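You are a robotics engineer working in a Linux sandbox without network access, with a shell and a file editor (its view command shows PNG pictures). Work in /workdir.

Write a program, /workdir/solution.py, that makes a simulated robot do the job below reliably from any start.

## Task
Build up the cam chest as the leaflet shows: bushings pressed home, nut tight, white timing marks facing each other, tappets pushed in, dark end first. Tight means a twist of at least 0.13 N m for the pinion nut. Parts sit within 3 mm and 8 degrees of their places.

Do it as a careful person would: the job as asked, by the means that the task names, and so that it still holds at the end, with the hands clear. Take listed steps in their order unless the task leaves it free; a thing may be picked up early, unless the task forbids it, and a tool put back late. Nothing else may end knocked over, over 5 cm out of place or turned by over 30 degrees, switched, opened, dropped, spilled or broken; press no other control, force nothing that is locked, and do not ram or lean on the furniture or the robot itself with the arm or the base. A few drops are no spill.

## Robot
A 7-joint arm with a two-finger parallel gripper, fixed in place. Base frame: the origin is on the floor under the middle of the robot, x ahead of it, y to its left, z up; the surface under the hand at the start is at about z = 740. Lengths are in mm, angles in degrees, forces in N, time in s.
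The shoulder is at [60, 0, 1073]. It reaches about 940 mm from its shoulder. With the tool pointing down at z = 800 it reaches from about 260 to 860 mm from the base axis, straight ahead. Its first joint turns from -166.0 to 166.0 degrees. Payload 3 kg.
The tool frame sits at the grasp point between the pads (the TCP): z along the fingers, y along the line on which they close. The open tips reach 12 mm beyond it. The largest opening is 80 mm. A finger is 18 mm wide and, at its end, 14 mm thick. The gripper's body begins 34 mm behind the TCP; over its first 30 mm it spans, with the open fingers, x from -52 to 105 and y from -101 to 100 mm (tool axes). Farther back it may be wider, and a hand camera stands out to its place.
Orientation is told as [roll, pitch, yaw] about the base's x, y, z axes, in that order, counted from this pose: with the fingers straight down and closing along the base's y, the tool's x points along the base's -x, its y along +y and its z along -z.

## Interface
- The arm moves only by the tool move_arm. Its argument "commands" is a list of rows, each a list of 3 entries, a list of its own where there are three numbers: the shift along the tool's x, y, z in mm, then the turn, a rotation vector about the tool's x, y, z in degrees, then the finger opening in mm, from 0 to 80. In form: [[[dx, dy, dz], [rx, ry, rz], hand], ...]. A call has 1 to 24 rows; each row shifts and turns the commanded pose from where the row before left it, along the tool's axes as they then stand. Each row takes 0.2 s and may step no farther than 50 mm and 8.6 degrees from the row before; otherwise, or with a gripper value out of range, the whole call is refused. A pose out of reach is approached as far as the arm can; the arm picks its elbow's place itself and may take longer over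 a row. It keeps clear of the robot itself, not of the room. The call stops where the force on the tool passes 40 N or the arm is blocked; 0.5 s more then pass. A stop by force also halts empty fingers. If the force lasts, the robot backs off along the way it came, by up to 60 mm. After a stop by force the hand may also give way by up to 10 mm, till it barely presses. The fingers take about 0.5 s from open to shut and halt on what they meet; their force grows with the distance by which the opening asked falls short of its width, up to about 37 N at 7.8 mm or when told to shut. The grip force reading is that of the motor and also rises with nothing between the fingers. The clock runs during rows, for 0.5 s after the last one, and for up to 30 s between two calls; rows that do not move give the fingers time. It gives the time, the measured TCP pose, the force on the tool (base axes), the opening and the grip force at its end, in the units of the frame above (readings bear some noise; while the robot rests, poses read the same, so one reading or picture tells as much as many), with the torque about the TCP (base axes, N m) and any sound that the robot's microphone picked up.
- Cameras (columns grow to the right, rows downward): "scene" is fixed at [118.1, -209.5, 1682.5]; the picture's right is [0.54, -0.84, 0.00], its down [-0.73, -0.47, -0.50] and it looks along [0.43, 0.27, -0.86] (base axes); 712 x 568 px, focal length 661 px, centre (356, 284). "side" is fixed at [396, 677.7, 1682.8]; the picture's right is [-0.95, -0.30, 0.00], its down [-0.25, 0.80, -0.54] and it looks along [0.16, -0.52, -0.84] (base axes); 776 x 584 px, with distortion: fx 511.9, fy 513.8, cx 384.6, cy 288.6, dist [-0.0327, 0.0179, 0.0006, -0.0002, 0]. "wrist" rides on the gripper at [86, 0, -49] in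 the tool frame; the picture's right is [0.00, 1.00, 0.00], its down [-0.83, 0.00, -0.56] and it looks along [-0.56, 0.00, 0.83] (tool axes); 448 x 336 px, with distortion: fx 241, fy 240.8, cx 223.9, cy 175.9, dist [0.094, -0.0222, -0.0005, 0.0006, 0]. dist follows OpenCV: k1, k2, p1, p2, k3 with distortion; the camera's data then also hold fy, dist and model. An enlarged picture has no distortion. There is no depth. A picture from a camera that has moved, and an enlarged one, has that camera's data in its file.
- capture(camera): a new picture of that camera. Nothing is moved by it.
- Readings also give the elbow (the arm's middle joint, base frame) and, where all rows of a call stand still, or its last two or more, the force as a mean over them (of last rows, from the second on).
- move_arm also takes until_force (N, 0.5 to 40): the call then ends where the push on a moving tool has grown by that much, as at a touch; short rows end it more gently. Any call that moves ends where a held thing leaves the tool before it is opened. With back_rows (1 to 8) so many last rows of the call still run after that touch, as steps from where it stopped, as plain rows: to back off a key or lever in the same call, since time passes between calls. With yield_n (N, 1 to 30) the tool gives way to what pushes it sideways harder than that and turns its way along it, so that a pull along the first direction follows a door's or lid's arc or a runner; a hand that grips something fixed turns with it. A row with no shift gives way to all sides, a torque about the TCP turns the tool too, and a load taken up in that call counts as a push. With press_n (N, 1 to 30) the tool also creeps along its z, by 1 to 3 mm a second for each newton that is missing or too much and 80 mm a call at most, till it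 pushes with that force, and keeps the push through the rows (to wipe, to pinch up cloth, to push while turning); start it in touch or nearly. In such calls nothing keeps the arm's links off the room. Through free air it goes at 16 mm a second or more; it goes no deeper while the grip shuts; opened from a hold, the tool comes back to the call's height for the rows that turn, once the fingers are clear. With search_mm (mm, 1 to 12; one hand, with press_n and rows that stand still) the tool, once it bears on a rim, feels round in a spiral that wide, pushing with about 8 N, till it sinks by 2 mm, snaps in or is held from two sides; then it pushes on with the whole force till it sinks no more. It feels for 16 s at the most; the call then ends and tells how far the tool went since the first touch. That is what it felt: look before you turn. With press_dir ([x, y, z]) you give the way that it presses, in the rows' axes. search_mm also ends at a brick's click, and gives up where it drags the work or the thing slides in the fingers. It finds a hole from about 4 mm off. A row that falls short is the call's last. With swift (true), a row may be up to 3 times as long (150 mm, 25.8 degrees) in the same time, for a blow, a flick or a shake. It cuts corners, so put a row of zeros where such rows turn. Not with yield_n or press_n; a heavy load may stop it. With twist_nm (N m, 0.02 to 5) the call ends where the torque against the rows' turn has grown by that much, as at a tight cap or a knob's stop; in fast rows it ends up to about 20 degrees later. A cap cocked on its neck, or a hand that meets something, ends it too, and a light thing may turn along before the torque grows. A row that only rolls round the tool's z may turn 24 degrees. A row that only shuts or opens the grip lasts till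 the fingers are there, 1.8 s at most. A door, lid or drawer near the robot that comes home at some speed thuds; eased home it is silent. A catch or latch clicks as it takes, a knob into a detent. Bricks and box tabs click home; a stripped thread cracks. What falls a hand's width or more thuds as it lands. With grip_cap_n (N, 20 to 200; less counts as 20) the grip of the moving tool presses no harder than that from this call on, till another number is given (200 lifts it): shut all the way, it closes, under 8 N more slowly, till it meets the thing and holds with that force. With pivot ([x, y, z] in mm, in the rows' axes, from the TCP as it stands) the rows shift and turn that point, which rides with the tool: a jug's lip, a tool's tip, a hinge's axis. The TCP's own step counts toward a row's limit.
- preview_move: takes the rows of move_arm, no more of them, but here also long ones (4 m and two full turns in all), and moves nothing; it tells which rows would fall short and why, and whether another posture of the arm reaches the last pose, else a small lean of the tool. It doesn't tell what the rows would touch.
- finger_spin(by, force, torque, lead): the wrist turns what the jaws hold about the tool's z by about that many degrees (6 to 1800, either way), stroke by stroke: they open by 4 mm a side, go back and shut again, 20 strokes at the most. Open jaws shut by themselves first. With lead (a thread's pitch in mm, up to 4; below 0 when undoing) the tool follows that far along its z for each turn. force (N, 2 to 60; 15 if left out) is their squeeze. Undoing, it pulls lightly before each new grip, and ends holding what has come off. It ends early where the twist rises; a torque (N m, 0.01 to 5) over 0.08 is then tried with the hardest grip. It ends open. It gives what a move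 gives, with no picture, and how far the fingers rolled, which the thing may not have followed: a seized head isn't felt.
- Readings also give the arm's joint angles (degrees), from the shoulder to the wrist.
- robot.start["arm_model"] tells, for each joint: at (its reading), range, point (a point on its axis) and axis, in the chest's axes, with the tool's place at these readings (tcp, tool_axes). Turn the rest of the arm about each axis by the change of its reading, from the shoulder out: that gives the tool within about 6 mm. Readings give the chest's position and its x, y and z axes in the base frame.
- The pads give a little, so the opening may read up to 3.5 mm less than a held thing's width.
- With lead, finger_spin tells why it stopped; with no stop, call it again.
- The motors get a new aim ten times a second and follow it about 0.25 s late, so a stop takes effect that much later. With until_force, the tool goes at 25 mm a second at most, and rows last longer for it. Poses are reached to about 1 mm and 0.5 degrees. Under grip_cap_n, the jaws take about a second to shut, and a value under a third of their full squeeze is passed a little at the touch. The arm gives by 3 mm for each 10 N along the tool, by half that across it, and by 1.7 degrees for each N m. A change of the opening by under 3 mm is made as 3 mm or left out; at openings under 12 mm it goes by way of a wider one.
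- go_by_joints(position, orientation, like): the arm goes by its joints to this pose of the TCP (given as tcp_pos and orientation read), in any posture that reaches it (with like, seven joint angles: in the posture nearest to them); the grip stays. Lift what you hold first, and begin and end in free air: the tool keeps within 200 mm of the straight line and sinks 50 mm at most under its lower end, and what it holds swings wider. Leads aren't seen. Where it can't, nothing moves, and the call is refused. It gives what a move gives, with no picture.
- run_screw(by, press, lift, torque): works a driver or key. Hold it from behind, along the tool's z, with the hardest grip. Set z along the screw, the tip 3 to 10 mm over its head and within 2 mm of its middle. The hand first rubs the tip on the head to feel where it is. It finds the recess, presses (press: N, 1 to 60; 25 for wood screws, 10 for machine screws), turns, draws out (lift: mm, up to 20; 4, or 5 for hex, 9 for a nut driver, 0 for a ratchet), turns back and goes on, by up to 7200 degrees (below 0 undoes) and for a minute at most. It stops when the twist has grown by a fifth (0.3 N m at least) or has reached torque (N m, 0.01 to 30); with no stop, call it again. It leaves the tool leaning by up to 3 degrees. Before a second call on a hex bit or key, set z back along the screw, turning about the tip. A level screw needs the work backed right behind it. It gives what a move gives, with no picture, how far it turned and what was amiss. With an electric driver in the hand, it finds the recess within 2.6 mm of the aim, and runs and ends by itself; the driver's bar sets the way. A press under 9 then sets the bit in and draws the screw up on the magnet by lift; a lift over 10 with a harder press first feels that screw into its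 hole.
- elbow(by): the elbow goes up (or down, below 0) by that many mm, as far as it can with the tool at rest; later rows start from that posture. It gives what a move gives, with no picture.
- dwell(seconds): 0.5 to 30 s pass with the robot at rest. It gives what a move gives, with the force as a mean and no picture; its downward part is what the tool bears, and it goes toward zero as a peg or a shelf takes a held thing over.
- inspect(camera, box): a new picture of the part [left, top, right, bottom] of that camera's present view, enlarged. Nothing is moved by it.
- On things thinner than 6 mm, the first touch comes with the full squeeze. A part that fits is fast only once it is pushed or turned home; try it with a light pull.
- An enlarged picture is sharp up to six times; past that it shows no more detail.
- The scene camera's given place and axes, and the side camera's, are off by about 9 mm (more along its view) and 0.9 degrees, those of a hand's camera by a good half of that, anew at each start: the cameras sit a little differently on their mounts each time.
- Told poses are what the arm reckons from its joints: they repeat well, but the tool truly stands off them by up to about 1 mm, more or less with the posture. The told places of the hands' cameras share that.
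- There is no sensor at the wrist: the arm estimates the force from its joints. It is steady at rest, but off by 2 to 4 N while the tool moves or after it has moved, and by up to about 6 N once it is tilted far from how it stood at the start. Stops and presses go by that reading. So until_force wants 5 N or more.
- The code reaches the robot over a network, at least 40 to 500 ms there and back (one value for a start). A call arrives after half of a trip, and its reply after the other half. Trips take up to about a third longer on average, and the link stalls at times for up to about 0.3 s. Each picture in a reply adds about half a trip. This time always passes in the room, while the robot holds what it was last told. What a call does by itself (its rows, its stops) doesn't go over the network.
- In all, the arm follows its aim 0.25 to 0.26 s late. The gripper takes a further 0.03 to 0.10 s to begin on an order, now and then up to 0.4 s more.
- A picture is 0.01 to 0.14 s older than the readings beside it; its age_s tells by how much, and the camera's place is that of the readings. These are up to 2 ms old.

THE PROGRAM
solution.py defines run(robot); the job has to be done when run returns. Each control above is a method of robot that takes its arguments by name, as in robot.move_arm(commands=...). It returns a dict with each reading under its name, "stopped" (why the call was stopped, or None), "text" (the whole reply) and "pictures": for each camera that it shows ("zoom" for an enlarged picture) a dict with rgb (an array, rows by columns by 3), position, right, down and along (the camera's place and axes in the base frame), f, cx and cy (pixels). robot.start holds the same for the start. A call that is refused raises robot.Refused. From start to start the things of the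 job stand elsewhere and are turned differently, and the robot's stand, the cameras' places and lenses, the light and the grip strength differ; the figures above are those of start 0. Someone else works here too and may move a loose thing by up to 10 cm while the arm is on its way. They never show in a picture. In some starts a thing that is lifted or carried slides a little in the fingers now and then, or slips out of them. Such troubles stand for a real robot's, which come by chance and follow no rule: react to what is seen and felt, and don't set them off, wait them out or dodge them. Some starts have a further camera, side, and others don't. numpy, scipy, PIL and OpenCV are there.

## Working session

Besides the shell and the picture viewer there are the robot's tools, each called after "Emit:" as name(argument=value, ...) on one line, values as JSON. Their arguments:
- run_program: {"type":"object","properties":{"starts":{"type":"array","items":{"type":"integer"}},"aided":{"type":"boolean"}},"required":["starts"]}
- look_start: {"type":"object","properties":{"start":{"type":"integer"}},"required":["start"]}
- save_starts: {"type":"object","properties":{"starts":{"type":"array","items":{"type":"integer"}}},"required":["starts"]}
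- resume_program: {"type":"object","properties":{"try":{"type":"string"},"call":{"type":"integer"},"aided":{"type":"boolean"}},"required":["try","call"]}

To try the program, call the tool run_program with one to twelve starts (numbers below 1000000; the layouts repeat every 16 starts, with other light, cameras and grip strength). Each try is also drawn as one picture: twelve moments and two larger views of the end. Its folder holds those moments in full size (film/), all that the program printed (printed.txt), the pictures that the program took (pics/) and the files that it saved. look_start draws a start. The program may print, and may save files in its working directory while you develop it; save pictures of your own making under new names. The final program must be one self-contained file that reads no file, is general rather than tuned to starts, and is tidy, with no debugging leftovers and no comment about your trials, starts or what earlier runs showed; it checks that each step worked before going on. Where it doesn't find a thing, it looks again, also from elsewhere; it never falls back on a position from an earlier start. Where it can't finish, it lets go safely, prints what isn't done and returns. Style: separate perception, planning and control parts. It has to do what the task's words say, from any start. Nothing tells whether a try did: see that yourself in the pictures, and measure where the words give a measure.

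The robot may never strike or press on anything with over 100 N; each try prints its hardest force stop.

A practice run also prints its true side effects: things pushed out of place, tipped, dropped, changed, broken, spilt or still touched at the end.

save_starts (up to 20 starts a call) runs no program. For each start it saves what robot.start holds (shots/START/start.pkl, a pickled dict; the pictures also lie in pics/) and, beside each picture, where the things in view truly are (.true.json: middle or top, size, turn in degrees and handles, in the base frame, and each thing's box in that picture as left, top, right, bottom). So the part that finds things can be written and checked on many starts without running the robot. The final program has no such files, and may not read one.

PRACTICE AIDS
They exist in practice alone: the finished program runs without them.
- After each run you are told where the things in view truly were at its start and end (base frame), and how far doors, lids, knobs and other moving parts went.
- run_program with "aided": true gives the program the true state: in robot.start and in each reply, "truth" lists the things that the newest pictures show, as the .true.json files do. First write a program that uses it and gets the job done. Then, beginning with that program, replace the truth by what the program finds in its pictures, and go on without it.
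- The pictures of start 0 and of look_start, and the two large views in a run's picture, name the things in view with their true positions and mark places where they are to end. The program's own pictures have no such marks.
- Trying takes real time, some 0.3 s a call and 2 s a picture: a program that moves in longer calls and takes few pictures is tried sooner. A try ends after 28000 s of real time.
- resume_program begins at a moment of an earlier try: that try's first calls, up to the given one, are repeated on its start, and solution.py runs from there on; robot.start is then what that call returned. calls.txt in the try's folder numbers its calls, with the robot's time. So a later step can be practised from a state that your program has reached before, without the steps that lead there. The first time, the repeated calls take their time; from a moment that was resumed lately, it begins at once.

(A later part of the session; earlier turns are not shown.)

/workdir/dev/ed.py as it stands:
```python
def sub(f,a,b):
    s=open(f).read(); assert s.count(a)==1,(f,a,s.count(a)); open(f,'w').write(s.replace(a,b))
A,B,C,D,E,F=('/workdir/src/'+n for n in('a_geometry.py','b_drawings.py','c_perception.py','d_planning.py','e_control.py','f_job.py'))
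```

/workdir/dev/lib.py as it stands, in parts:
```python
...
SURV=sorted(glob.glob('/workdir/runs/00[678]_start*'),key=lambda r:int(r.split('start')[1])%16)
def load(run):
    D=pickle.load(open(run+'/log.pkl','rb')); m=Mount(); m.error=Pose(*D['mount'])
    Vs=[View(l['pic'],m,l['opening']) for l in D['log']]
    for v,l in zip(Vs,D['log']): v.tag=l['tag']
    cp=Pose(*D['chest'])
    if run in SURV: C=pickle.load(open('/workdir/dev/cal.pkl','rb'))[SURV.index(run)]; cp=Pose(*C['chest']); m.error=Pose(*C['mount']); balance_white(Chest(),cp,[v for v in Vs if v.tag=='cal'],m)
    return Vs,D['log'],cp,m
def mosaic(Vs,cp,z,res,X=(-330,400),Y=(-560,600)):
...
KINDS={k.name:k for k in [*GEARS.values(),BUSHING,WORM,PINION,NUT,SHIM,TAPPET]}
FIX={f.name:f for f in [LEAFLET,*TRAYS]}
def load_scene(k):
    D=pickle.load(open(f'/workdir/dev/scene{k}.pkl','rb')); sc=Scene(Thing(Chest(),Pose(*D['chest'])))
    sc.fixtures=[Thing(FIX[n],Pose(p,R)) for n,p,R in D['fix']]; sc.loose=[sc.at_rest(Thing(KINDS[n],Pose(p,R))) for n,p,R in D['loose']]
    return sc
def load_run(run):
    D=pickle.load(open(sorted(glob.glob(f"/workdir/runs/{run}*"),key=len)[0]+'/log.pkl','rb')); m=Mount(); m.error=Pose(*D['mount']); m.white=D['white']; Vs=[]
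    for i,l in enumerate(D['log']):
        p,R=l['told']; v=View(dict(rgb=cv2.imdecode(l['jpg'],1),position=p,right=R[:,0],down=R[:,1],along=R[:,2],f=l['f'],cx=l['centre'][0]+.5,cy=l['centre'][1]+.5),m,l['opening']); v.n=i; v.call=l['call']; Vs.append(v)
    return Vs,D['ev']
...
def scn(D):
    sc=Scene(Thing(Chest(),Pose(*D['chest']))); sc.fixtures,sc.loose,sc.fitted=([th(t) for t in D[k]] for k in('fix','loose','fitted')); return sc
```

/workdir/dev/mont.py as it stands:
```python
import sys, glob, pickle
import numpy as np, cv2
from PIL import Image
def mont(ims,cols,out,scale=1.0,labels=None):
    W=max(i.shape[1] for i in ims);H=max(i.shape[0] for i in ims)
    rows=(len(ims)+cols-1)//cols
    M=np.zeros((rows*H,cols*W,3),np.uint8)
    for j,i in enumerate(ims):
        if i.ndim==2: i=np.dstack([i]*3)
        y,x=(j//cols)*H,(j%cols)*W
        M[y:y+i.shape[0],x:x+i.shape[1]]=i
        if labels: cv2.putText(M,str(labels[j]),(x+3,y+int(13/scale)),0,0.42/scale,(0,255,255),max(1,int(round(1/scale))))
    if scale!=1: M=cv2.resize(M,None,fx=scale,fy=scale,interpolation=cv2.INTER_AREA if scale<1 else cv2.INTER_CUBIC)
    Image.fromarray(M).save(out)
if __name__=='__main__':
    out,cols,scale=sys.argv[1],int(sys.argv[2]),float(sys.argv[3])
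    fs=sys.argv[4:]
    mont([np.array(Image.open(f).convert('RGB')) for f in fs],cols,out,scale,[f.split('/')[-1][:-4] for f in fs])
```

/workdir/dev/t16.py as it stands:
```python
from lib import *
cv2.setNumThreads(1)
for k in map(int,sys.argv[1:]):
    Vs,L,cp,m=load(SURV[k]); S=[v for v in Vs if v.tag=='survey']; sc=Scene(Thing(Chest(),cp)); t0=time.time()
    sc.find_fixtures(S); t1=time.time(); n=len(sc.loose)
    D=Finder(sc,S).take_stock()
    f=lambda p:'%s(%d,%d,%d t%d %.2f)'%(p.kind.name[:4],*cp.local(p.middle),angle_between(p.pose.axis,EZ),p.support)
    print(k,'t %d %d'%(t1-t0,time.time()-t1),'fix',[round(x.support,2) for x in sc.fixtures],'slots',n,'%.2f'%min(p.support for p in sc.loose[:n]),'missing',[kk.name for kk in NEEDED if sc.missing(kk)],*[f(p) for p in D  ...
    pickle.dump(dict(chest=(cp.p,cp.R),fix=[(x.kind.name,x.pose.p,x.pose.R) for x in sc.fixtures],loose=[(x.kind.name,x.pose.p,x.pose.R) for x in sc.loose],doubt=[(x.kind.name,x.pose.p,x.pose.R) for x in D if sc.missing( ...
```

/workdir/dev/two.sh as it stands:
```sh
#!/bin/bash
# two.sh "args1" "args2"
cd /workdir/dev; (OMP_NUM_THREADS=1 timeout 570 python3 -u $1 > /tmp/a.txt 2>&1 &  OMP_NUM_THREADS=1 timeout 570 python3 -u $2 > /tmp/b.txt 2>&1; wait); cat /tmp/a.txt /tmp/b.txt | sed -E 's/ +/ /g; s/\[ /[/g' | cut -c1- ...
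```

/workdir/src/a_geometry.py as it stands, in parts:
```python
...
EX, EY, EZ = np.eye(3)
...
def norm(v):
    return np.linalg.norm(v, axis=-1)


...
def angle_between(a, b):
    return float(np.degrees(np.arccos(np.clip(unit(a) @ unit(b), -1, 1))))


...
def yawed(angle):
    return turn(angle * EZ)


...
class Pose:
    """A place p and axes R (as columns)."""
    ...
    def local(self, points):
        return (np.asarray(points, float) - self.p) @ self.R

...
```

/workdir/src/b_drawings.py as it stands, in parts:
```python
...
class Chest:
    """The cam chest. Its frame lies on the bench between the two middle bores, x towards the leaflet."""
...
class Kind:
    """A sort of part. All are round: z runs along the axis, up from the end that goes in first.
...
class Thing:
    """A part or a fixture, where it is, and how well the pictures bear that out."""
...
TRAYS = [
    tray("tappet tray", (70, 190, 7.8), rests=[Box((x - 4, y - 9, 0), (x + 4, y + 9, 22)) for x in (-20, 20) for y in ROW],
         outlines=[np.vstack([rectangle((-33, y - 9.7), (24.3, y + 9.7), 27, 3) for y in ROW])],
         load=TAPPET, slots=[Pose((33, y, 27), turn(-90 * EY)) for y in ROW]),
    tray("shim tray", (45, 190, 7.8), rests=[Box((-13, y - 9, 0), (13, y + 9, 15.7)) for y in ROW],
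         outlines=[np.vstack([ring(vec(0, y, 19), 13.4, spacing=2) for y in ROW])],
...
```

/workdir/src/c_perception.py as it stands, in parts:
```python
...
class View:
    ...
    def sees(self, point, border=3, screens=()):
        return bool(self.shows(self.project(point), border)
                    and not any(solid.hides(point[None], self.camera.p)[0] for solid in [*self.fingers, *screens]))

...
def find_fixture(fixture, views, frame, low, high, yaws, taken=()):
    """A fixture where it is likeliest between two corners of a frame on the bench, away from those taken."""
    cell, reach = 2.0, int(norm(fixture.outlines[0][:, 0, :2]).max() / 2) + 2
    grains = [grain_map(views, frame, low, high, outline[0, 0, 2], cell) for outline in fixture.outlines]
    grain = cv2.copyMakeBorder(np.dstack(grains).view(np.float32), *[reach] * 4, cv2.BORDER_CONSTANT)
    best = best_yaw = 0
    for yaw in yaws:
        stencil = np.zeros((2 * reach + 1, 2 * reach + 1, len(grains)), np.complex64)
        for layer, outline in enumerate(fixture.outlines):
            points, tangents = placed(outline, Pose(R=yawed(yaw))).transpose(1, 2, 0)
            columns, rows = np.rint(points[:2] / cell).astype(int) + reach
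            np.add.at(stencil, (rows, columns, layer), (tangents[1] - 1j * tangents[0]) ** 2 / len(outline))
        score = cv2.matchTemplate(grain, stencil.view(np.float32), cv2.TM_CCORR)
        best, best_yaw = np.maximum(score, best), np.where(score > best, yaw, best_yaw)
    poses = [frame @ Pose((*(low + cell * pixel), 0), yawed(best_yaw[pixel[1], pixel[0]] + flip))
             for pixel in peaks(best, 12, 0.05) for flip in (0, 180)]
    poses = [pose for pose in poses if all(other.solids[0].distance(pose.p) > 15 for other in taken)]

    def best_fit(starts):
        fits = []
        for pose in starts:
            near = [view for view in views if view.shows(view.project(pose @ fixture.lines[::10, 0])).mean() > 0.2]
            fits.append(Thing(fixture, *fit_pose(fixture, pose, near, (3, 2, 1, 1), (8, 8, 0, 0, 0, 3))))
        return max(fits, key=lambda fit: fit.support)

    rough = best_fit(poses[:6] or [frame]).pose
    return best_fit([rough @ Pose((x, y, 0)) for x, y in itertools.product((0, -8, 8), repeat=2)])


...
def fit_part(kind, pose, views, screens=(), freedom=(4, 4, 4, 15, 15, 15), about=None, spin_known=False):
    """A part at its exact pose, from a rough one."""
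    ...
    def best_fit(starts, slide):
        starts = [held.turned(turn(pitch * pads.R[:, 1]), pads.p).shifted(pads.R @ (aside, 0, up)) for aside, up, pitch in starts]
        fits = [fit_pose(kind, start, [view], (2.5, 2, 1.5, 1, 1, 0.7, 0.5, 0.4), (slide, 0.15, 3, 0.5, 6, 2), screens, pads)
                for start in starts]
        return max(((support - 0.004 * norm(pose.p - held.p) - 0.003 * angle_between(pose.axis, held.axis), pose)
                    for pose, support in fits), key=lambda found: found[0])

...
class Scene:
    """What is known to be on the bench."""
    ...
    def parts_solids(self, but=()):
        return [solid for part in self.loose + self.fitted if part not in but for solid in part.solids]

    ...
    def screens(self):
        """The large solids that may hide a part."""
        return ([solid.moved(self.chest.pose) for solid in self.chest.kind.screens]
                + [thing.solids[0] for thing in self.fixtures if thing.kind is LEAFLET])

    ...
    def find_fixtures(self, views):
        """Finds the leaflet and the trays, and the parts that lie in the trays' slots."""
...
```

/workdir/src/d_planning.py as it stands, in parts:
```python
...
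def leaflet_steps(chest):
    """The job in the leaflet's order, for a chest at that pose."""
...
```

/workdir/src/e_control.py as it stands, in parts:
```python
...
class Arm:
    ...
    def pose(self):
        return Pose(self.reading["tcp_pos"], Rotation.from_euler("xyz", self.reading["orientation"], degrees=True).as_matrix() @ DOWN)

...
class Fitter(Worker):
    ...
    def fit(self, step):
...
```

```bash
cd /workdir; cat dev/dbg.py; cat dev/go_on.py; cat dev/x0.py; cat dev/t30.py; cat dev/sum.sh; cat dev/lg.sh; cat dev/show.py
```

```text
# ---- dev wrapper ----
import sys, pickle, time, traceback, os
np.set_printoptions(suppress=True, precision=2, linewidth=170)
_LOG=[]; _N=[0,0]; _S={}
def _wrap(cls,name,fn):
    old=getattr(cls,name); setattr(cls,name,lambda *a,**k: fn(old,*a,**k))
def _call(old,s,control,aim=None,**k):
    ok=old(s,control,aim,**k); r=s.reading; _N[0]+=1
    extra={a:b for a,b in k.items() if a not in('commands','position','orientation','like')}
    who='/'.join(f.name for f in traceback.extract_stack()[-9:-2] if f.name not in('<lambda>','<genexpr>','follow','line','run','do_step','make_move','<listcomp>','jump','fit','reaches') and not f.name.startswith('_'))
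    more=[f'{a}={b}'[:(45 if 'as much as was' in str(b) else 400)] for a,b in r.items() if a not in _S['keys'] and not a.startswith(('joints allow','mean force'))]
    print('    #%d %.0fs'%(_N[0],r['clock']),who,list(extra.values()) or '',s.pose.p,'e',aim and (s.pose.p-aim.p).round(1),'F',r['contact_force'],'op',r['opening'],r['finger_force'],*more,r['text'].replace('\n','; ') if control=='finger_spin' else '', r['stopped'] if r['stopped'] and not more else '')
    return ok
_wrap(Arm,'call',_call)
def _zoom(old,s,*a):
    v=old(s,*a); _N[0]+=1; v.n=len(_LOG)
    _LOG.append(dict(jpg=cv2.imencode('.png',v.rgb)[1],told=(v.told.p,v.told.R),f=v.f,centre=v.centre,p=s.pose.p,R=s.pose.R,opening=s.opening,call=_N[0])); return v
_wrap(Arm,'zoom',_zoom)
def _ov(tag,v,things):
    im=cv2.resize(v.rgb,None,fx=1.5,fy=1.5,interpolation=cv2.INTER_CUBIC)
    for t,col in zip(things,((0,255,255),(255,0,255))):
        for u,w in ((v.trace(t.kind,t.pose)[1]+.5)*1.5-.5).round().astype(int): im[w:w+2,u:u+2]=col
    cv2.putText(im,'%d %s %.2f'%(v.n,tag,things[0].support),(5,22),0,.7,(255,255,255),2); os.makedirs('ov',exist_ok=True); cv2.imwrite('ov/%03d_%s.jpg'%(v.n,tag),im[...,::-1])
_EV=[]
def _th(t): return (t.kind.name,t.pose.p,t.pose.R,t.support)
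def _sc(s): return dict(chest=(s.chest.pose.p,s.chest.pose.R),fix=[_th(t) for t in s.fixtures],loose=[_th(t) for t in s.loose],fitted=[_th(t) for t in s.fitted])
def _refit(old,s,part,views):
    r=old(s,part,views); print('  refit',part.kind.name,[v.n for v in views],'d',r.middle-part.middle,turn_of(r.pose.R@part.pose.R.T).round(1),'sup %.2f'%r.support); _ov('refit',views[-1],[r])
    _EV.append(dict(ev='refit',views=[v.n for v in views],part=_th(part),scene=_sc(s))); return r
_wrap(Scene,'refit',_refit)
_FITS=[]
_fp=fit_pose
def fit_pose(*a,**k):
    r=_fp(*a,**k); _FITS.append(r); del _FITS[:-200]; return r
_PARTS=[]
_fpa=fit_part
def fit_part(*a,**k):
    r=_fpa(*a,**k); _PARTS.append(r); del _PARTS[:-200]; return r
_sih=sight_in_hand
def sight_in_hand(kind,hold,c,view,screens):
    _FITS.clear(); r=_sih(kind,hold,c,view,screens); T=view.tool.inverse(); _FITS.extend([(view.tool@hold,-1)]*6*(not _FITS)); b=max(_FITS[5:],key=lambda f:f[1])
    d=lambda h:'%s %s'%((h@c-hold@c).round(1),turn_of(h.R@hold.R.T).round(1))
    print('  inhand',kind.name,view.n,'at',(r@c).round(1),'d',d(r),'sup %.2f'%max(f[1] for f in _FITS[:5]),'| free',d(T@b[0]),'%.2f'%b[1],len(_FITS)); _ov('hand',view,[Thing(kind,view.tool@r,b[1])])
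    _EV.append(dict(ev='hand',views=[view.n],part=_th(Thing(kind,hold)),contact=c,scene=_sc(_S['scene']))); return r
def _home(old,s,part,views):
    _PARTS.clear(); r=old(s,part,views); b=max(_PARTS,key=lambda f:f.support); b=(b.pose,b.support)
    print('  HOME',r,part.kind.name,[v.n for v in views],part.pose.local(b[0].p),turn_of(part.pose.R.T@b[0].R).round(1),'%.2f'%b[1])
    if views: _ov('home',views[-1],[Thing(part.kind,*b)])
    _EV.append(dict(ev='home',views=[v.n for v in views],part=_th(part),scene=_sc(s))); return r
_wrap(Scene,'is_home',_home)
def _d(sc,p): return '%s(%d,%d,%d t%d %.2f)'%(p.kind.name[:4],*sc.chest.pose.local(p.middle),angle_between(p.pose.axis,EZ),p.support)
def _stock(old,s):
    _EV.append(dict(ev='stock',views=[v.n for v in s.views],scene=_sc(s.scene)))
    n=len(s.scene.loose); t=time.process_time(); r=old(s); print('  stock',[v.n for v in s.views][:1],len(s.views),'%.0fs'%(time.process_time()-t),*[_d(s.scene,p) for p in s.scene.loose[n:]],'| doubt',*[_d(s.scene,p) for p in r if s.scene.missing(p.kind)][:4]); return r
_wrap(Finder,'take_stock',_stock)
def _plan(old,s,step):
    _EV.append(dict(ev='plan',call=_N[0],scene=_sc(s.scene))); t=time.process_time(); m=old(s,step); _S['scene']=s.scene
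    print('  plan',m and _d(s.scene,m.part),'%.0fs'%(time.process_time()-t),m and (m.part.kind.name,'picktilt %d'%angle_between((m.part.pose@m.hold.inverse()).axis,-EZ),'lean %d'%round(heading(m.hold.axis[[2,0]]*(-1,1))),'bite %.1f'%(12-(m.hold@m.grip.point)[2]),'final' if m.final else ('stage',s.scene.chest.pose.local(m.target.p).round(),m.tilt))); return m
_wrap(Planner,'plan',_plan)
_do=do_step
def do_step(step,*a):
    print('STEP',step.name,'cpu %.0f'%time.process_time()); return _do(step,*a)
def _init(old,s,robot): old(s,robot); _S['arm']=s
_wrap(Arm,'__init__',_init)
_run=run
def run(robot):
    real=sys.stdout; sys.stdout=open('out.txt','w',buffering=1); _S['keys']=set(robot.start)|{'truth'}; t=time.time()
    try: _run(robot); print('FINISHED')
    except Exception: traceback.print_exc(file=sys.stdout)
    a=_S['arm']; print('real %.0f cpu %.0f clock %.0f'%(time.time()-t,time.process_time(),a.reading['clock']))
    pickle.dump(dict(log=_LOG,ev=_EV,mount=(a.mount.error.p,a.mount.error.R),white=a.mount.white),open('log.pkl','wb')); sys.stdout=real

_do0=do_step
def do_step(step,scout,fitter):
    try: _do0(step,scout,fitter)
    except Mishap as m:
        if step.kind not in (SHIM,TAPPET): raise
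        print('GAVE UP',step.name,m)

def restore(robot,run,call=0):
    import pickle,glob
    D=pickle.load(open(glob.glob(f'/workdir/runs/{run}')[0]+'/log.pkl','rb'))
    e=[e for e in D['ev'] if e['ev']=='plan' and e['call']>=call][0]['scene']
    K={k.name:k for k in [*NEEDED,LEAFLET,*TRAYS]}
    sc=Scene(Thing(Chest(),Pose(*e['chest']))); sc.fixtures,sc.loose,sc.fitted=([Thing(K[t[0]],Pose(t[1],t[2]),t[3]) for t in e[k]] for k in('fix','loose','fitted'))
    arm=Arm(robot); arm.mount.error=Pose(*D['mount']); arm.mount.white=D['white']; _S['scene']=sc
    P=Planner(Kinematics(robot.start),sc)
    return arm,sc,P,Scout(arm,P),Fitter(arm,P)
# stress: random drops. args: seed count [kind]
from lib import *
K=Kinematics(pickle.load(open('/workdir/shots/1/start.pkl','rb')))
REST={'bushing':(0,75,75,75,180),'worm':(0,90,90),'pinion':(0,0,0,180),'nut':(0,0,90),'gear':(60,60,60,60,0,135),'shim':(0,),'tappet':(90,)}
def case(seed):
    rng=np.random.default_rng(seed); L=rng.integers(16); sc=load_scene(L); cp=sc.chest.pose; S=leaflet_steps(cp); i=rng.integers(len(S))
    for st in S[:i+1]:
        ps=sorted(sc.loose_ones(st.kind),key=lambda p:norm(p.middle-K.shoulder))
        if not ps: return None
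        sc.forget(ps[0]); sc.fitted.append(Thing(st.kind,st.home))
    sc.fitted.pop(); k=st.kind; ob=Obstacles(sc.solids()); share=rng.choice([0,0,0,0,rng.random(),rng.random(),1]); tilt=rng.choice(REST[k.name.split()[-1]])
    for _ in range(300):
        xy=ps[0].middle*(1-share)+st.home.p*share+rng.normal(0,35,3); R=yawed(rng.uniform(0,360))@turn(tilt*EY)@yawed(30 if k is NUT else rng.uniform(0,360))
        col=np.array([[*xy[:2],sc.bench+z] for z in np.arange(0,105,.2)]); ins=np.flatnonzero(ob.distances(col).min(0)==0); z=col[ins[-1],2]+.2 if len(ins) else sc.bench
        p=Thing(k,Pose(vec(*(xy-R@k.middle)[:2],z-k.lowest(R)),R))
        if z<sc.bench+85 and (z<sc.bench+30 or z>sc.bench+60 or i<9) and ob.distances(np.vstack([s.skin(3) for s in p.solids])+.3*EZ).min()>0: sc.loose.append(p); return L,sc,st,p
if __name__=='__main__':
  res={}
  for seed in (range(int(sys.argv[1]),int(sys.argv[2])) if sys.argv[1]!='-' else map(int,sys.argv[2:])):
    c=case(seed)
    if not c or (os.environ.get('KIND') and os.environ['KIND'] not in c[2].kind.name): continue
    L,sc,st,p=c; P=Planner(K,sc); cp=sc.chest.pose; t=time.time(); log=[]; p0=p; lo=sc.loose_ones; sc.loose_ones=lambda k:[p]
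    if st.kind in (SHIM,TAPPET,BUSHING): sc.loose=[q for q in sc.loose if q is p or q.kind is not st.kind]
    for i in range(5):
        mv=P.plan(st)
        if not mv: log.append('FAIL'); break
        log.append('fit' if mv.final else '%s%s%s'%(type(mv).__name__[0],'' if mv.part.kind is st.kind else 'other',mv.tilt))
        if mv.final: break
        sc.forget(mv.part); q=Thing(mv.part.kind,settled(mv.part.kind,mv.target,mv.tilt) if isinstance(mv,Move) else mv.target); sc.loose.append(q); p=q if q.kind is st.kind else p
    ok=log[-1]=='fit'; res.setdefault(st.kind.name.split()[-1],[]).append(ok)
    if not ok or time.time()-t>25 or sys.argv[1]=='-': print(seed,'L%d'%L,st.kind.name[-7:],cp.local(p0.middle).round().astype(int),'t%d h%d'%(round(angle_between(p0.pose.axis,EZ)),heading(p0.pose.axis@cp.R)),'r%d'%norm((p0.middle-K.shoulder)[:2]),*log,'%.0fs'%(time.time()-t),flush=True)
  print({k:'%d/%d'%(sum(v),len(v)) for k,v in res.items()})
#!/bin/bash
# mishaps of runs
for r in /workdir/runs/$1*; do echo "== $(basename $r) $(tail -1 $r/out.txt)"; grep -nv "^ \|^STEP\|^FINISHED\|^real" $r/out.txt | cut -c1-${2:-130}; grep -n "HOME False" $r/out.txt | cut -c1-130; done
#!/bin/bash
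# lg.sh RUN from to
sed -n "$2,$3p" /workdir/runs/$1/out.txt | sed -E 's/ +/ /g; s/\[ /[/g; s/, /,/g; s/; the commanded pose.*//; s/clock:.*strokes: [0-9]+//; s/=the force on the tool cha.*//' | cut -c1-${4:-170}
from lib import *
Vs,E=load_run(sys.argv[1]); ids=[int(x) for x in sys.argv[2:]]
mont([Vs[i].rgb for i in ids],min(4,len(ids)),'/tmp/v.png',.9 if len(ids)>3 else 1.2,[str(i) for i in ids])
```

```bash
cd /workdir; dev/two.sh "t17.py 0 1 2 3 4 5 6 7" "t17.py 8 9 10 11 12 13 14 15" 260
```

```text
 0 blue bushing gree[100. 302.] t0[t0 y-170 lean0 bite9.5 -> t0 y0 [-190. 390.] t0] bush[235. 395.] t0[t40 y-155 lean40 bite4.0 -> t39 y-59 [-190. -110.] t0] bush[-190. -110.] t0[t0 y-10 lean0 bite4.0 -> t0 y23 ] 16.2s
L 0 moves 22 cpu 25
L 1 moves 20 cpu 10
L 2 moves 21 cpu 15
L 3 moves 19 cpu 12
L 4 moves 20 cpu 12
 5 red tappet tapp[-45. -206.] t90[t10 y0 lean90 bite8.0 -> t0 y-22 ] 0.1s
L 5 moves 21 cpu 18
 6 red tappet tapp[-45. -206.] t89[t9 y0 lean90 bite8.0 -> t0 y-22 ] 0.1s
L 6 moves 20 cpu 11
 7 blue tappet tapp[-120. -111.] t90[t10 y-32 lean90 bite8.0 -> t0 y22 ] 0.1s
L 7 moves 21 cpu 15
 8 red tappet tapp[-45. -206.] t89[t10 y0 lean90 bite8.0 -> t0 y-22 ] 0.1s
L 8 moves 22 cpu 21
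 9 red tappet tapp[-38. -227.] t89[t9 y-1 lean90 bite8.0 -> t0 y-22 ] 0.1s
 9 green tappet tapp[-37. -181.] t90[t19 y-1 lean90 bite8.0 -> t0 y22 ] 0.1s
L 9 moves 20 cpu 12
L 10 moves 19 cpu 9
 11 worm ENDworm[130. -151.] t89[t0 y155 lean138 bite2.0 -> t0 y0 [-190. 395.] t90] worm[-190. 410.] t90[t44 y90 lean-45 bite6.0 -> t34 y-119 [-189. 413.] t10] worm[-189. 413.] t0[t0 y-17 lean0 bite6.0 -> t0 y142 ] 4.9s
L 11 moves 23 cpu 17
 12 red tappet tapp[-62. -176.] t90[t9 y0 lean90 bite8.0 -> t0 y-22 ] 0.1s
L 12 moves 20 cpu 13
 13 red tappet tapp[-37. -210.] t89[t9 y0 lean90 bite5.5 -> t0 y-22 ] 0.1s
L 13 moves 22 cpu 17
L 14 moves 21 cpu 12
 15 blue bushing bush[131. 422.] t180[t24 y-56 lean155 bite0.5 -> t50 y150 [-198. 295.] t104] bush[-190. 290.] t78[t27 y-29 lean-50 bite9.0 -> t32 y120 [-188. 287.] t17] bush[-188. 287.] t0[t0 y-2 lean0 bite4.0 -> t0 y23 ] 8.8s
L 15 moves 22 cpu 19
```

```bash
cd /workdir; mkdir -p dev/bak; cp dev/scene*.pkl dev/bak/; dev/two.sh "t16.py 0 1 2 3 4 5 6 7" "t16.py 8 9 10 11 12 13 14 15" 260
```

```text
0 t 20 37 fix [0.68, 0.53, 0.7, 0.63, 0.61, 0.5] slots 8 0.49 missing [] weakest blue(-124,215,24 t59 0.46)
1 t 18 20 fix [0.75, 0.51, 0.72, 0.7, 0.55, 0.51] slots 8 0.44 missing [] weakest pini(223,-298,4 t0 0.55)
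2 t 16 17 fix [0.8, 0.55, 0.78, 0.77, 0.67, 0.56] slots 8 0.46 missing [] weakest nut(126,-379,8 t27 0.46)
3 t 16 34 fix [0.76, 0.58, 0.75, 0.74, 0.6, 0.56] slots 8 0.54 missing ['nut'] nut(100,-381,10 t10 0.34) nut(100,-381,9 t10 0.33) nut(-61,-139,17 t15 0.31) nut(-60,-139,17 t16 0.31) weakest yell(-109,79,24 t59 0.54)
4 t 14 29 fix [0.72, 0.56, 0.7, 0.73, 0.54, 0.51] slots 8 0.51 missing [] weakest bush(-104,356,12 t75 0.49)
5 t 17 20 fix [0.69, 0.49, 0.63, 0.72, 0.47, 0.48] slots 8 0.44 missing [] weakest pini(100,-308,12 t0 0.47)
6 t 17 35 fix [0.74, 0.58, 0.74, 0.82, 0.57, 0.55] slots 8 0.53 missing [] weakest yell(-103,261,24 t59 0.56)
7 t 16 20 fix [0.76, 0.52, 0.73, 0.64, 0.57, 0.48] slots 8 0.41 missing [] weakest bush(134,479,10 t0 0.48)
8 t 20 21 fix [0.64, 0.52, 0.65, 0.55, 0.49, 0.51] slots 8 0.47 missing [] weakest pini(148,-243,4 t0 0.49)
9 t 18 36 fix [0.73, 0.59, 0.75, 0.81, 0.23, 0.26] slots 8 0.58 missing [] weakest yell(-103,194,24 t58 0.59)
10 t 17 24 fix [0.45, 0.54, 0.72, 0.67, 0.53, 0.55] slots 8 0.48 missing [] weakest yell(113,169,24 t59 0.47)
11 t 14 28 fix [0.9, 0.57, 0.76, 0.7, 0.65, 0.56] slots 8 0.48 missing [] weakest worm(130,-151,13 t90 0.54)
12 t 16 19 fix [0.74, 0.55, 0.71, 0.76, 0.55, 0.54] slots 8 0.52 missing [] weakest pini(-162,-270,5 t0 0.56)
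13 t 17 20 fix [0.74, 0.49, 0.64, 0.64, 0.5, 0.49] slots 8 0.45 missing [] weakest blue(-100,-36,24 t59 0.48)
14 t 17 23 fix [0.64, 0.51, 0.69, 0.66, 0.61, 0.52] slots 8 0.43 missing [] weakest worm(144,43,15 t0 0.42)
15 t 18 45 fix [0.71, 0.52, 0.68, 0.7, 0.52, 0.51] slots 8 0.47 missing [] weakest worm(134,-407,13 t89 0.46)
```

```bash
cd /workdir/dev; cat > t31.py <<'E'
from lib import *
for k in range(16):
    a=pickle.load(open(f'bak/scene{k}.pkl','rb')); b=pickle.load(open(f'scene{k}.pkl','rb')); cp=Pose(*a['chest'])
    for key in ('fix','loose'):
        for n,p,R in b[key]:
            kind={**KINDS,**FIX}[n]; t=Thing(kind,Pose(p,R))
            c=[Thing(kind,Pose(p2,R2)) for n2,p2,R2 in a[key] if n2==n]
            o=min(c,key=lambda o:norm(o.middle-t.middle),default=None)
            ang=o and angle_between(o.pose.axis,t.pose.axis)
            if o is None or norm(o.middle-t.middle)>1.5 or (ang>6 and not(getattr(kind,'reversible',0) and ang>174)) or (k==9 and key=='fix'): print(k,n,cp.local(t.middle).round(),round(angle_between(t.pose.axis,EZ)),round(t.pose.yaw),'was',o and (cp.local(o.middle).round(),round(angle_between(o.pose.axis,EZ))))
E
OMP_NUM_THREADS=1 timeout 100 python3 t31.py; cat v2.py
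```

```text
9 leaflet [211. -28.   0.] 0 11 was (array([211., -28.,  -0.]), 0)
9 tappet tray [ -39. -250.    0.] 0 -2 was (array([ -39., -250.,    0.]), 0)
9 shim tray [  36. -275.    0.] 0 180 was (array([  36., -275.,    0.]), 0)
9 gear tray [ -0. 251.   0.] 0 -179 was (array([ -0., 251.,   0.]), 0)
9 bushing tray [ 113. -270.    0.] 0 3 was (array([ 25., 375.,   0.]), 0)
9 worm tray [ 43. 375.   0.] 0 -91 was (array([ 113., -270.,    0.]), 0)
9 yellow cam gear [-103.  194.   25.] 59 -168 was (array([-103.,  194.,   23.]), 59)
10 leaflet [208.   8.   0.] 0 -4 was (array([207.,  -0.,   0.]), 0)
10 yellow cam gear [114. 169.  25.] 59 -136 was (array([114., 169.,  23.]), 59)
14 red cam gear [115. 186.  25.] 59 47 was (array([115., 186.,  23.]), 59)
14 blue cam gear [-114. -122.   25.] 59 -96 was (array([-114., -122.,   23.]), 59)
from lib import *
ims=[]
for k in map(int,sys.argv[1:]):
    Vs,L,cp,m=load(SURV[k]); ims.append(mosaic([v for v in Vs if v.tag=='survey'],cp,8,1.2))
mont(ims,2,'../pics/t.png',1,sys.argv[1:])
```

```bash
cd /workdir/dev; cat > t32.py <<'E'
from lib import *
k=9
Vs,L,cp,m=load(SURV[k]); S=[v for v in Vs if v.tag=='survey']; sc=load_scene(k)
_f=fit_pose
def fit_pose(*a,**kw):
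    r=_f(*a,**kw); print('  ',cp.local(a[1].p).round(),round(a[1].yaw),'->',cp.local(r[0].p).round(),round(r[0].yaw),round(r[1],2)); return r
import lib; lib.fit_pose=fit_pose
lib.find_fixture(TRAYS[3],S,cp,sc.LOW,sc.HIGH,range(0,180,3),sc.fixtures[:4])
im=mosaic(S,cp,8,.7,(-200,250),(130,520)); cv2.imwrite('/tmp/v.png',im[...,::-1])
E
OMP_NUM_THREADS=1 timeout 100 python3 t32.py
```

```text
   [ 12. 376.  -0.] 90 -> [ 12. 376.   0.] 89 0.11
   [ 12. 376.  -0.] -90 -> [ 12. 376.   0.] -91 0.11
   [ 112. -268.    0.] 3 -> [ 113. -269.    0.] 3 0.22
   [ 112. -268.    0.] -177 -> [ 113. -269.    0.] -177 0.22
   [ 114. -292.   -0.] 3 -> [ 114. -293.    0.] 3 0.17
   [ 114. -292.   -0.] -177 -> [ 114. -293.    0.] -177 0.17
   [ 113. -269.    0.] 3 -> [ 113. -270.    0.] 3 0.23
   [ 113. -277.    0.] 3 -> [ 113. -276.    0.] 3 0.09
   [ 112. -261.    0.] 3 -> [ 112. -262.    0.] 3 0.12
   [ 105. -270.    0.] 3 -> [ 107. -270.    0.] 3 0.11
   [ 105. -278.    0.] 3 -> [ 107. -276.   -0.] 3 0.07
   [ 104. -262.    0.] 3 -> [ 106. -263.    0.] 3 0.08
   [ 121. -269.    0.] 3 -> [ 118. -269.    0.] 2 0.12
   [ 121. -277.    0.] 3 -> [ 118. -277.    0.] 2 0.06
   [ 120. -261.    0.] 3 -> [ 117. -262.    0.] 2 0.1
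```

View /tmp/v.png

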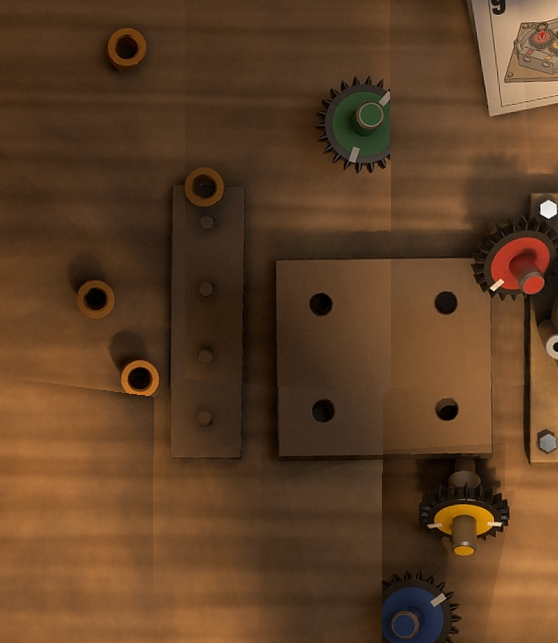

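```bash
cd /workdir/dev; python3 - <<'E'
from ed import *
sub(C,"""    rough = best_fit(poses[:6] or [frame]).pose
""","""    rough = best_fit([pose @ Pose(y * EY) for pose in poses[:6] or [frame] for y in (0, -9, 9, -18, 18)]).pose
""")
E
cat > t33.py <<'E'
from lib import *
cv2.setNumThreads(1)
for k in map(int,sys.argv[1:]):
    Vs,L,cp,m=load(SURV[k]); S=[v for v in Vs if v.tag=='survey']; sc=Scene(Thing(Chest(),cp)); t0=time.time()
    sc.find_fixtures(S); old=load_scene(k)
    print(k,'t %d'%(time.time()-t0),[round(x.support,2) for x in sc.fixtures],[int(norm(a.pose.p-b.pose.p)) for a,b in zip(sc.fixtures,old.fixtures)],flush=True)
E
./two.sh "t33.py 9 10 0 5" "t33.py 13 14 7 8"
```

```text
9 t 33 [0.73, 0.59, 0.75, 0.81, 0.59, 0.56] [0, 0, 0, 0, 650, 648]
10 t 30 [0.77, 0.54, 0.72, 0.67, 0.53, 0.55] [7, 0, 0, 0, 0, 0]
0 t 32 [0.68, 0.53, 0.7, 0.63, 0.61, 0.5] [0, 0, 0, 0, 0, 0]
5 t 31 [0.69, 0.49, 0.63, 0.72, 0.47, 0.48] [0, 0, 0, 0, 0, 0]
13 t 33 [0.73, 0.49, 0.64, 0.64, 0.5, 0.49] [0, 0, 0, 0, 0, 0]
14 t 32 [0.64, 0.51, 0.69, 0.66, 0.61, 0.52] [0, 0, 0, 0, 0, 0]
7 t 27 [0.76, 0.52, 0.73, 0.64, 0.57, 0.48] [0, 0, 0, 0, 0, 0]
8 t 31 [0.64, 0.52, 0.65, 0.55, 0.49, 0.51] [0, 0, 0, 0, 0, 0]
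```

```bash
cd /workdir; for r in runs/01[0-3]_*; do echo "== $r"; grep -A60 "slipped out\|isn't where\|isn't seen\|sits badly" $r/out.txt | grep -v "^    #\|refit\|inhand\|^--\|STEP\|HOME True" | cut -c1-170 | head -14; done
```

```text
== runs/010_start1
the shim isn't where it was
  stock [158] 3 0s | doubt
  stock [161] 12 1s | doubt
  stock [173] 56 2s | doubt shim(111,-480,26 t23 0.21)
  stock [229] 3 1s | doubt
  plan shim(-25,-312,16 t0 0.65) 0s ('shim', 'picktilt 0', 'lean 0', 'final')
the shim isn't where it was
  stock [233] 3 0s | doubt
  stock [236] 12 1s | doubt
  stock [248] 56 2s | doubt shim(111,-480,26 t22 0.21)
  stock [304] 3 1s | doubt
  plan shim(-33,-357,16 t0 0.67) 0s ('shim', 'picktilt 0', 'lean 0', 'final')
the shim isn't where it was
  stock [308] 3 0s | doubt
== runs/011_start1
yellow shim: the shim slipped out of the fingers
  stock [156] 3 1s shim(-16,-267,17 t0 0.69) | doubt
  plan shim(-16,-267,17 t0 0.69) 1s ('shim', 'picktilt 0', 'lean 0', 'bite 2.2', 'final')
  plan shim(-25,-312,16 t0 0.65) 1s ('shim', 'picktilt 0', 'lean 0', 'bite 2.2', 'final')
green shim: the shim slipped out of the fingers
  stock [167] 3 1s shim(-24,-312,17 t0 0.68) | doubt
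  plan shim(-24,-312,17 t0 0.68) 0s ('shim', 'picktilt 0', 'lean 0', 'bite 2.2', 'final')
green shim: the arm was stopped: stopped in row 1: the held thing left the tool; the commanded pose is now the measured one
  stock [172] 3 1s shim(-24,-312,17 t0 0.69) | doubt
  plan shim(-24,-312,17 t0 0.69) 0s ('shim', 'picktilt 0', 'lean 0', 'bite 2.2', 'final')
green shim: the arm was stopped: stopped in row 1: the held thing left the tool; the commanded pose is now the measured one
  stock [177] 3 1s shim(-24,-312,17 t0 0.70) | doubt
  plan shim(-24,-312,17 t0 0.70) 0s ('shim', 'picktilt 0', 'lean 0', 'bite 2.2', 'final')
green shim: the arm was stopped: stopped in row 1: the held thing left the tool; the commanded pose is now the measured one
== runs/011_start12
yellow shim: the shim slipped out of the fingers
  stock [156] 3 1s shim(21,-242,17 t0 0.72) | doubt
  plan shim(21,-242,17 t0 0.72) 1s ('shim', 'picktilt 0', 'lean 0', 'bite 2.2', 'final')
yellow shim: the shim slipped out of the fingers
  stock [174] 3 1s shim(21,-242,17 t0 0.72) | doubt
  plan shim(21,-242,17 t0 0.72) 1s ('shim', 'picktilt 0', 'lean 0', 'bite 2.2', 'final')
yellow shim: the shim slipped out of the fingers
  stock [179] 3 1s shim(20,-242,17 t0 0.69) | doubt
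  plan shim(20,-242,17 t0 0.69) 1s ('shim', 'picktilt 0', 'lean 0', 'bite 0.7', 'final')
yellow shim: the shim slipped out of the fingers
  stock [184] 3 1s shim(20,-242,17 t0 0.71) | doubt
  plan shim(20,-242,17 t0 0.71) 0s ('shim', 'picktilt 0', 'lean 0', 'bite 0.7', 'final')
yellow shim: the shim slipped out of the fingers
  stock [189] 3 1s shim(20,-242,17 t0 0.70) | doubt
== runs/011_start3
pinion: it isn't seen in its place
  stock [] 0 0s | doubt
  stock [] 0 0s | doubt
  stock [119] 56 21s pini(40,199,25 t180 0.51) | doubt
  plan None 3s None
Stopped, as no pinion can be reached. Not done: pinion, nut, yellow cam gear, red cam gear, green cam gear, blue cam gear, red shim, yellow shim, green shim, blue shim, r
FINISHED
real 576 cpu 115 clock 473
== runs/011_start6
red bushing: the bushing isn't where it was
  stock [77] 3 0s bush(-143,481,9 t0 0.65) | doubt
  plan bush(-143,481,9 t0 0.65) 1s ('bushing', 'picktilt 0', 'lean 0', 'bite 4.0', 'final')
  plan bush(-84,453,10 t0 0.65) 1s ('bushing', 'picktilt 0', 'lean 0', 'bite 4.0', 'final')
red shim: the shim slipped out of the fingers
  stock [167] 3 1s shim(34,-205,17 t0 0.64) | doubt
  plan shim(34,-205,17 t0 0.64) 0s ('shim', 'picktilt 0', 'lean 0', 'bite 0.7', 'final')
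  plan shim(35,-251,17 t0 0.69) 1s ('shim', 'picktilt 0', 'lean 0', 'bite 2.2', 'final')
yellow shim: the shim slipped out of the fingers
  stock [178] 3 1s shim(35,-251,17 t0 0.69) | doubt
  plan shim(35,-251,17 t0 0.69) 1s ('shim', 'picktilt 0', 'lean 0', 'bite 2.2', 'final')
  plan shim(35,-297,16 t0 0.66) 1s ('shim', 'picktilt 0', 'lean 0', 'bite 2.2', 'final')
green shim: the shim isn't where it was
  stock [188] 3 1s shim(28,-298,17 t0 0.65) | doubt
== runs/012_start1
== runs/013_start0
== runs/013_start11
pinion: the pinion isn't where it was
  stock [128] 3 0s pini(305,-395,5 t0 0.52) | doubt
  plan None 0s None
Stopped, as no pinion can be reached. Not done: pinion, nut, yellow cam gear, red cam gear, green cam gear, blue cam gear, red shim, yellow shim, green shim, blue shim, r
FINISHED
real 761 cpu 89 clock 474
== runs/013_start15
green bushing: the bushing sits badly in the fingers
  stock [91] 3 1s bush(0,380,18 t0 0.63) | doubt
  plan bush(0,380,18 t0 0.63) 1s ('bushing', 'picktilt 0', 'lean 0', 'bite 4.0', 'final')
  plan bush(130,422,9 t0 0.41) 1s ('bushing', 'picktilt 0', 'lean 0', 'bite 4.0', 'final')
blue bushing: the bushing isn't where it was
  stock [102] 3 1s bush(130,422,9 t180 0.59) | doubt
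  plan bush(130,422,9 t180 0.59) 6s ('bushing', 'picktilt 24', 'lean 155', 'bite 0.5', ('stage', array([-198.,  295.,   18.]), 78))
  stock [109] 3 1s bush(-198,289,12 t74 0.54) | doubt
  plan bush(-198,289,12 t74 0.54) 3s ('bushing', 'picktilt 14', 'lean 60', 'bite 9.0', ('stage', array([-192.,  291.,    2.]), 0))
blue bushing: the arm was stopped: the held thing left the tool; the commanded pose is now the measured one
  stock [115] 3 1s bush(-211,318,12 t74 0.52) | doubt
  plan bush(-211,318,12 t74 0.52) 3s ('bushing', 'picktilt 24', 'lean -50', 'bite 9.0', ('stage', array([-188.,  287.,    4.]), 0))
blue bushing: the bushing isn't where it was
  stock [127] 3 0s bush(-120,226,10 t0 0.62) | doubt
== runs/013_start2
blue bushing: the bushing sits badly in the fingers
  stock [106] 3 0s bush(-190,389,10 t0 0.68) | doubt
  plan bush(-190,389,10 t0 0.68) 1s ('bushing', 'picktilt 0', 'lean 0', 'bite 4.0', 'final')
blue bushing: the bushing sits badly in the fingers
  stock [115] 3 0s bush(-190,388,10 t0 0.67) | doubt
  plan bush(-190,388,10 t0 0.67) 1s ('bushing', 'picktilt 0', 'lean 0', 'bite 4.0', 'final')
  plan worm(135,-91,15 t0 0.68) 0s ('worm', 'picktilt 0', 'lean 0', 'bite 6.0', 'final')
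== runs/013_start5
pinion: the pinion sits badly in the fingers
While backing out, there is no clear way to the next pose
While backing out, there is no clear way to the next pose
  stock [121] 3 0s | doubt pini(102,160,5 t175 0.38)
  stock [124] 3 3s | doubt pini(101,138,26 t175 0.27) pini(119,145,4 t178 0.26) pini(39,203,27 t176 0.23) pini(39,203,27 t177 0.22)
  stock [127] 12 6s pini(102,-139,5 t180 0.48) | doubt
  plan None 2s None
Stopped, as no pinion can be reached. Not done: pinion, nut, yellow cam gear, red cam gear, green cam gear, blue cam gear, red shim, yellow shim, green shim, blue shim, r
FINISHED
real 782 cpu 90 clock 503
== runs/013_start9
```

```bash
cd /workdir
cat dev/t24.py; grep -h "HOME" runs/013_*/out.txt | awk '{k=$3; if($4=="cam")k="gear"; s=$NF; if(!(k in mn)||s<mn[k])mn[k]=s; if(s>mx[k])mx[k]=s; n[k]++} END{for(k in mn)print k,n[k],mn[k],mx[k]}'
```

```text
from lib import *
import lib
for run in sys.argv[1:]:
    Vs,E=load_run(run); o=[]
    for e in E:
        if e['ev']=='home' and e['views']:
            sc=scn(e['scene']); p=th(e['part']); st=min((s for s in leaflet_steps(sc.chest.pose) if s.kind is p.kind),key=lambda s:norm(s.home.p-p.pose.p))
            V=[Vs[i] for i in e['views']]; scr=sc.screens()+sc.parts_solids()
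            f=max((fit_part(p.kind, st.home @ Pose(out * EZ, yawed(spin)), V, scr, (0.2, 0.2, 3, 0.5, 0.5, 6), st.home, True) for out in (0, 4, 8) for spin in p.kind.spins), key=lambda fit: fit.support)
            o.append('%s %.1f %.0f %.2f'%(p.kind.name[:4],st.home.local(f.pose.p)[2],turn_of(st.home.R.T@f.pose.R)[2],f.support))
    print(run,*o,sep=' | ')
pinion 3 0.58 0.76
tappet 16 0.27 0.63
bushing 23 0.59 0.85
nut 3 0.71 0.89
gear 12 0.68 0.82
shim 12 0.80 0.92
worm 5 0.74 0.89
```

```bash
cd /workdir/dev; cat > t34.py <<'E'
# home check: positives and negatives (part absent)
from lib import *
for run in sys.argv[1:]:
    Vs,E=load_run(run); pos={}; neg={}
    for e in E:
        if e['ev']=='home' and e['views']:
            sc=scn(e['scene']); S=leaflet_steps(sc.chest.pose); i=len(sc.fitted); sc.fitted=[Thing(s.kind,s.home) for s in S[:i]]
            V=[Vs[j] for j in e['views']]
            def best(st,V,far):
                scr=sc.screens()+sc.parts_solids()
                f=max((fit_part(st.kind, st.home @ Pose(out * EZ, yawed(spin)), V, scr, (0.2, 0.2, 3, 0.5, 0.5, 6), st.home, True) for out in np.arange(0,far,4) for spin in st.kind.spins), key=lambda fit: fit.support)
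                return '%.2f@%.0f'%(f.support,st.home.local(f.pose.p)[2])
            pos.setdefault(S[i].kind.name[-4:],[]).append(best(S[i],V,S[i].short+14))
            if i==0:
                for st in (S[0],S[1],S[4],S[15],S[16]): neg.setdefault(st.kind.name[-4:],[]).append(best(st,[v for v in Vs[1:19] if v.f>400 and v.sees(st.home.p)][:3],st.short+14))
            sc.fitted.append(Thing(S[i].kind,S[i].home))
            for j in {0:(1,8),1:(2,7),2:(3,9),3:(4,10),4:(5,),5:(6,),7:(12,),8:(11,),9:(13,),10:(14,),15:(16,),16:(17,),17:(18,)}.get(i,()): neg.setdefault(S[j].kind.name[-4:],[]).append(best(S[j],V,S[j].short+14))
    for k in pos: print(run,k,*pos[k],'| NEG',*neg.get(k,[]))
E
./two.sh "t34.py 013_start2 013_start9" "t34.py 013_start15"
```

```text
013_start2 hing 0.85@0 0.80@-1 0.72@-0 0.85@-0 | NEG 0.13@2 0.12@10 0.04@9 0.03@1 0.01@5
013_start2 worm 0.78@1 | NEG 0.11@9 0.00@0
013_start2 nion 0.63@-1 | NEG 0.15@-0
013_start2 nut 0.76@0 | NEG 0.24@21
013_start2 gear 0.68@0 0.69@0 0.72@-0 0.77@-0 | NEG 0.05@11 0.05@11 0.03@-0 0.03@10
013_start2 shim 0.82@-2 0.85@1 0.83@-0 0.90@1 | NEG 0.15@10 0.09@0 0.09@-0 0.08@17
013_start2 ppet 0.50@0 0.54@0 0.45@0 0.54@0 0.50@0 0.45@-0 0.60@1 | NEG 0.03@14 0.06@21 0.05@7 0.04@3 0.07@8 0.06@32 0.07@-4 0.06@-2
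013_start9 hing 0.92@-0 0.92@-1 0.76@-0 0.85@-1 | NEG 0.16@2 0.15@5 0.03@8 0.00@0 0.03@10
013_start9 worm 0.91@0 | NEG 0.15@9 0.00@0
013_start9 nion 0.77@-1 | NEG 0.16@5
013_start9 nut 0.89@0 | NEG 0.18@7
013_start9 gear 0.74@-1 0.81@-1 0.70@-0 0.68@0 | NEG 0.07@12 0.05@-0 0.03@2 0.03@-1
013_start9 shim 0.87@-1 0.79@-1 0.85@1 0.90@1 | NEG 0.09@12 0.08@12 0.12@0 0.13@9
013_start9 ppet 0.55@1 0.63@1 0.64@1 0.60@1 | NEG 0.04@2 0.04@14 0.05@-0 0.07@-1 0.05@6
013_start15 hing 0.83@-1 0.89@-1 0.72@-0 0.83@0 | NEG 0.13@2 0.14@0 0.02@5 0.01@1 0.03@11
013_start15 worm 0.84@0 | NEG 0.07@9 0.00@0
013_start15 nion 0.66@-0 | NEG 0.17@5
013_start15 nut 0.71@0 | NEG 0.18@-3
013_start15 gear 0.63@1 0.61@0 0.66@-0 0.73@-0 | NEG 0.11@7 0.08@6 0.05@-2 0.05@7
013_start15 shim 0.82@0 0.84@-0 0.81@-0 0.83@-0 | NEG 0.09@0 0.14@-0 0.10@8 0.11@0
013_start15 ppet 0.41@1 0.40@0 0.53@0 0.59@0 0.53@0 | NEG 0.07@24 0.06@21 0.06@6 0.07@2 0.08@9 0.08@-4
```

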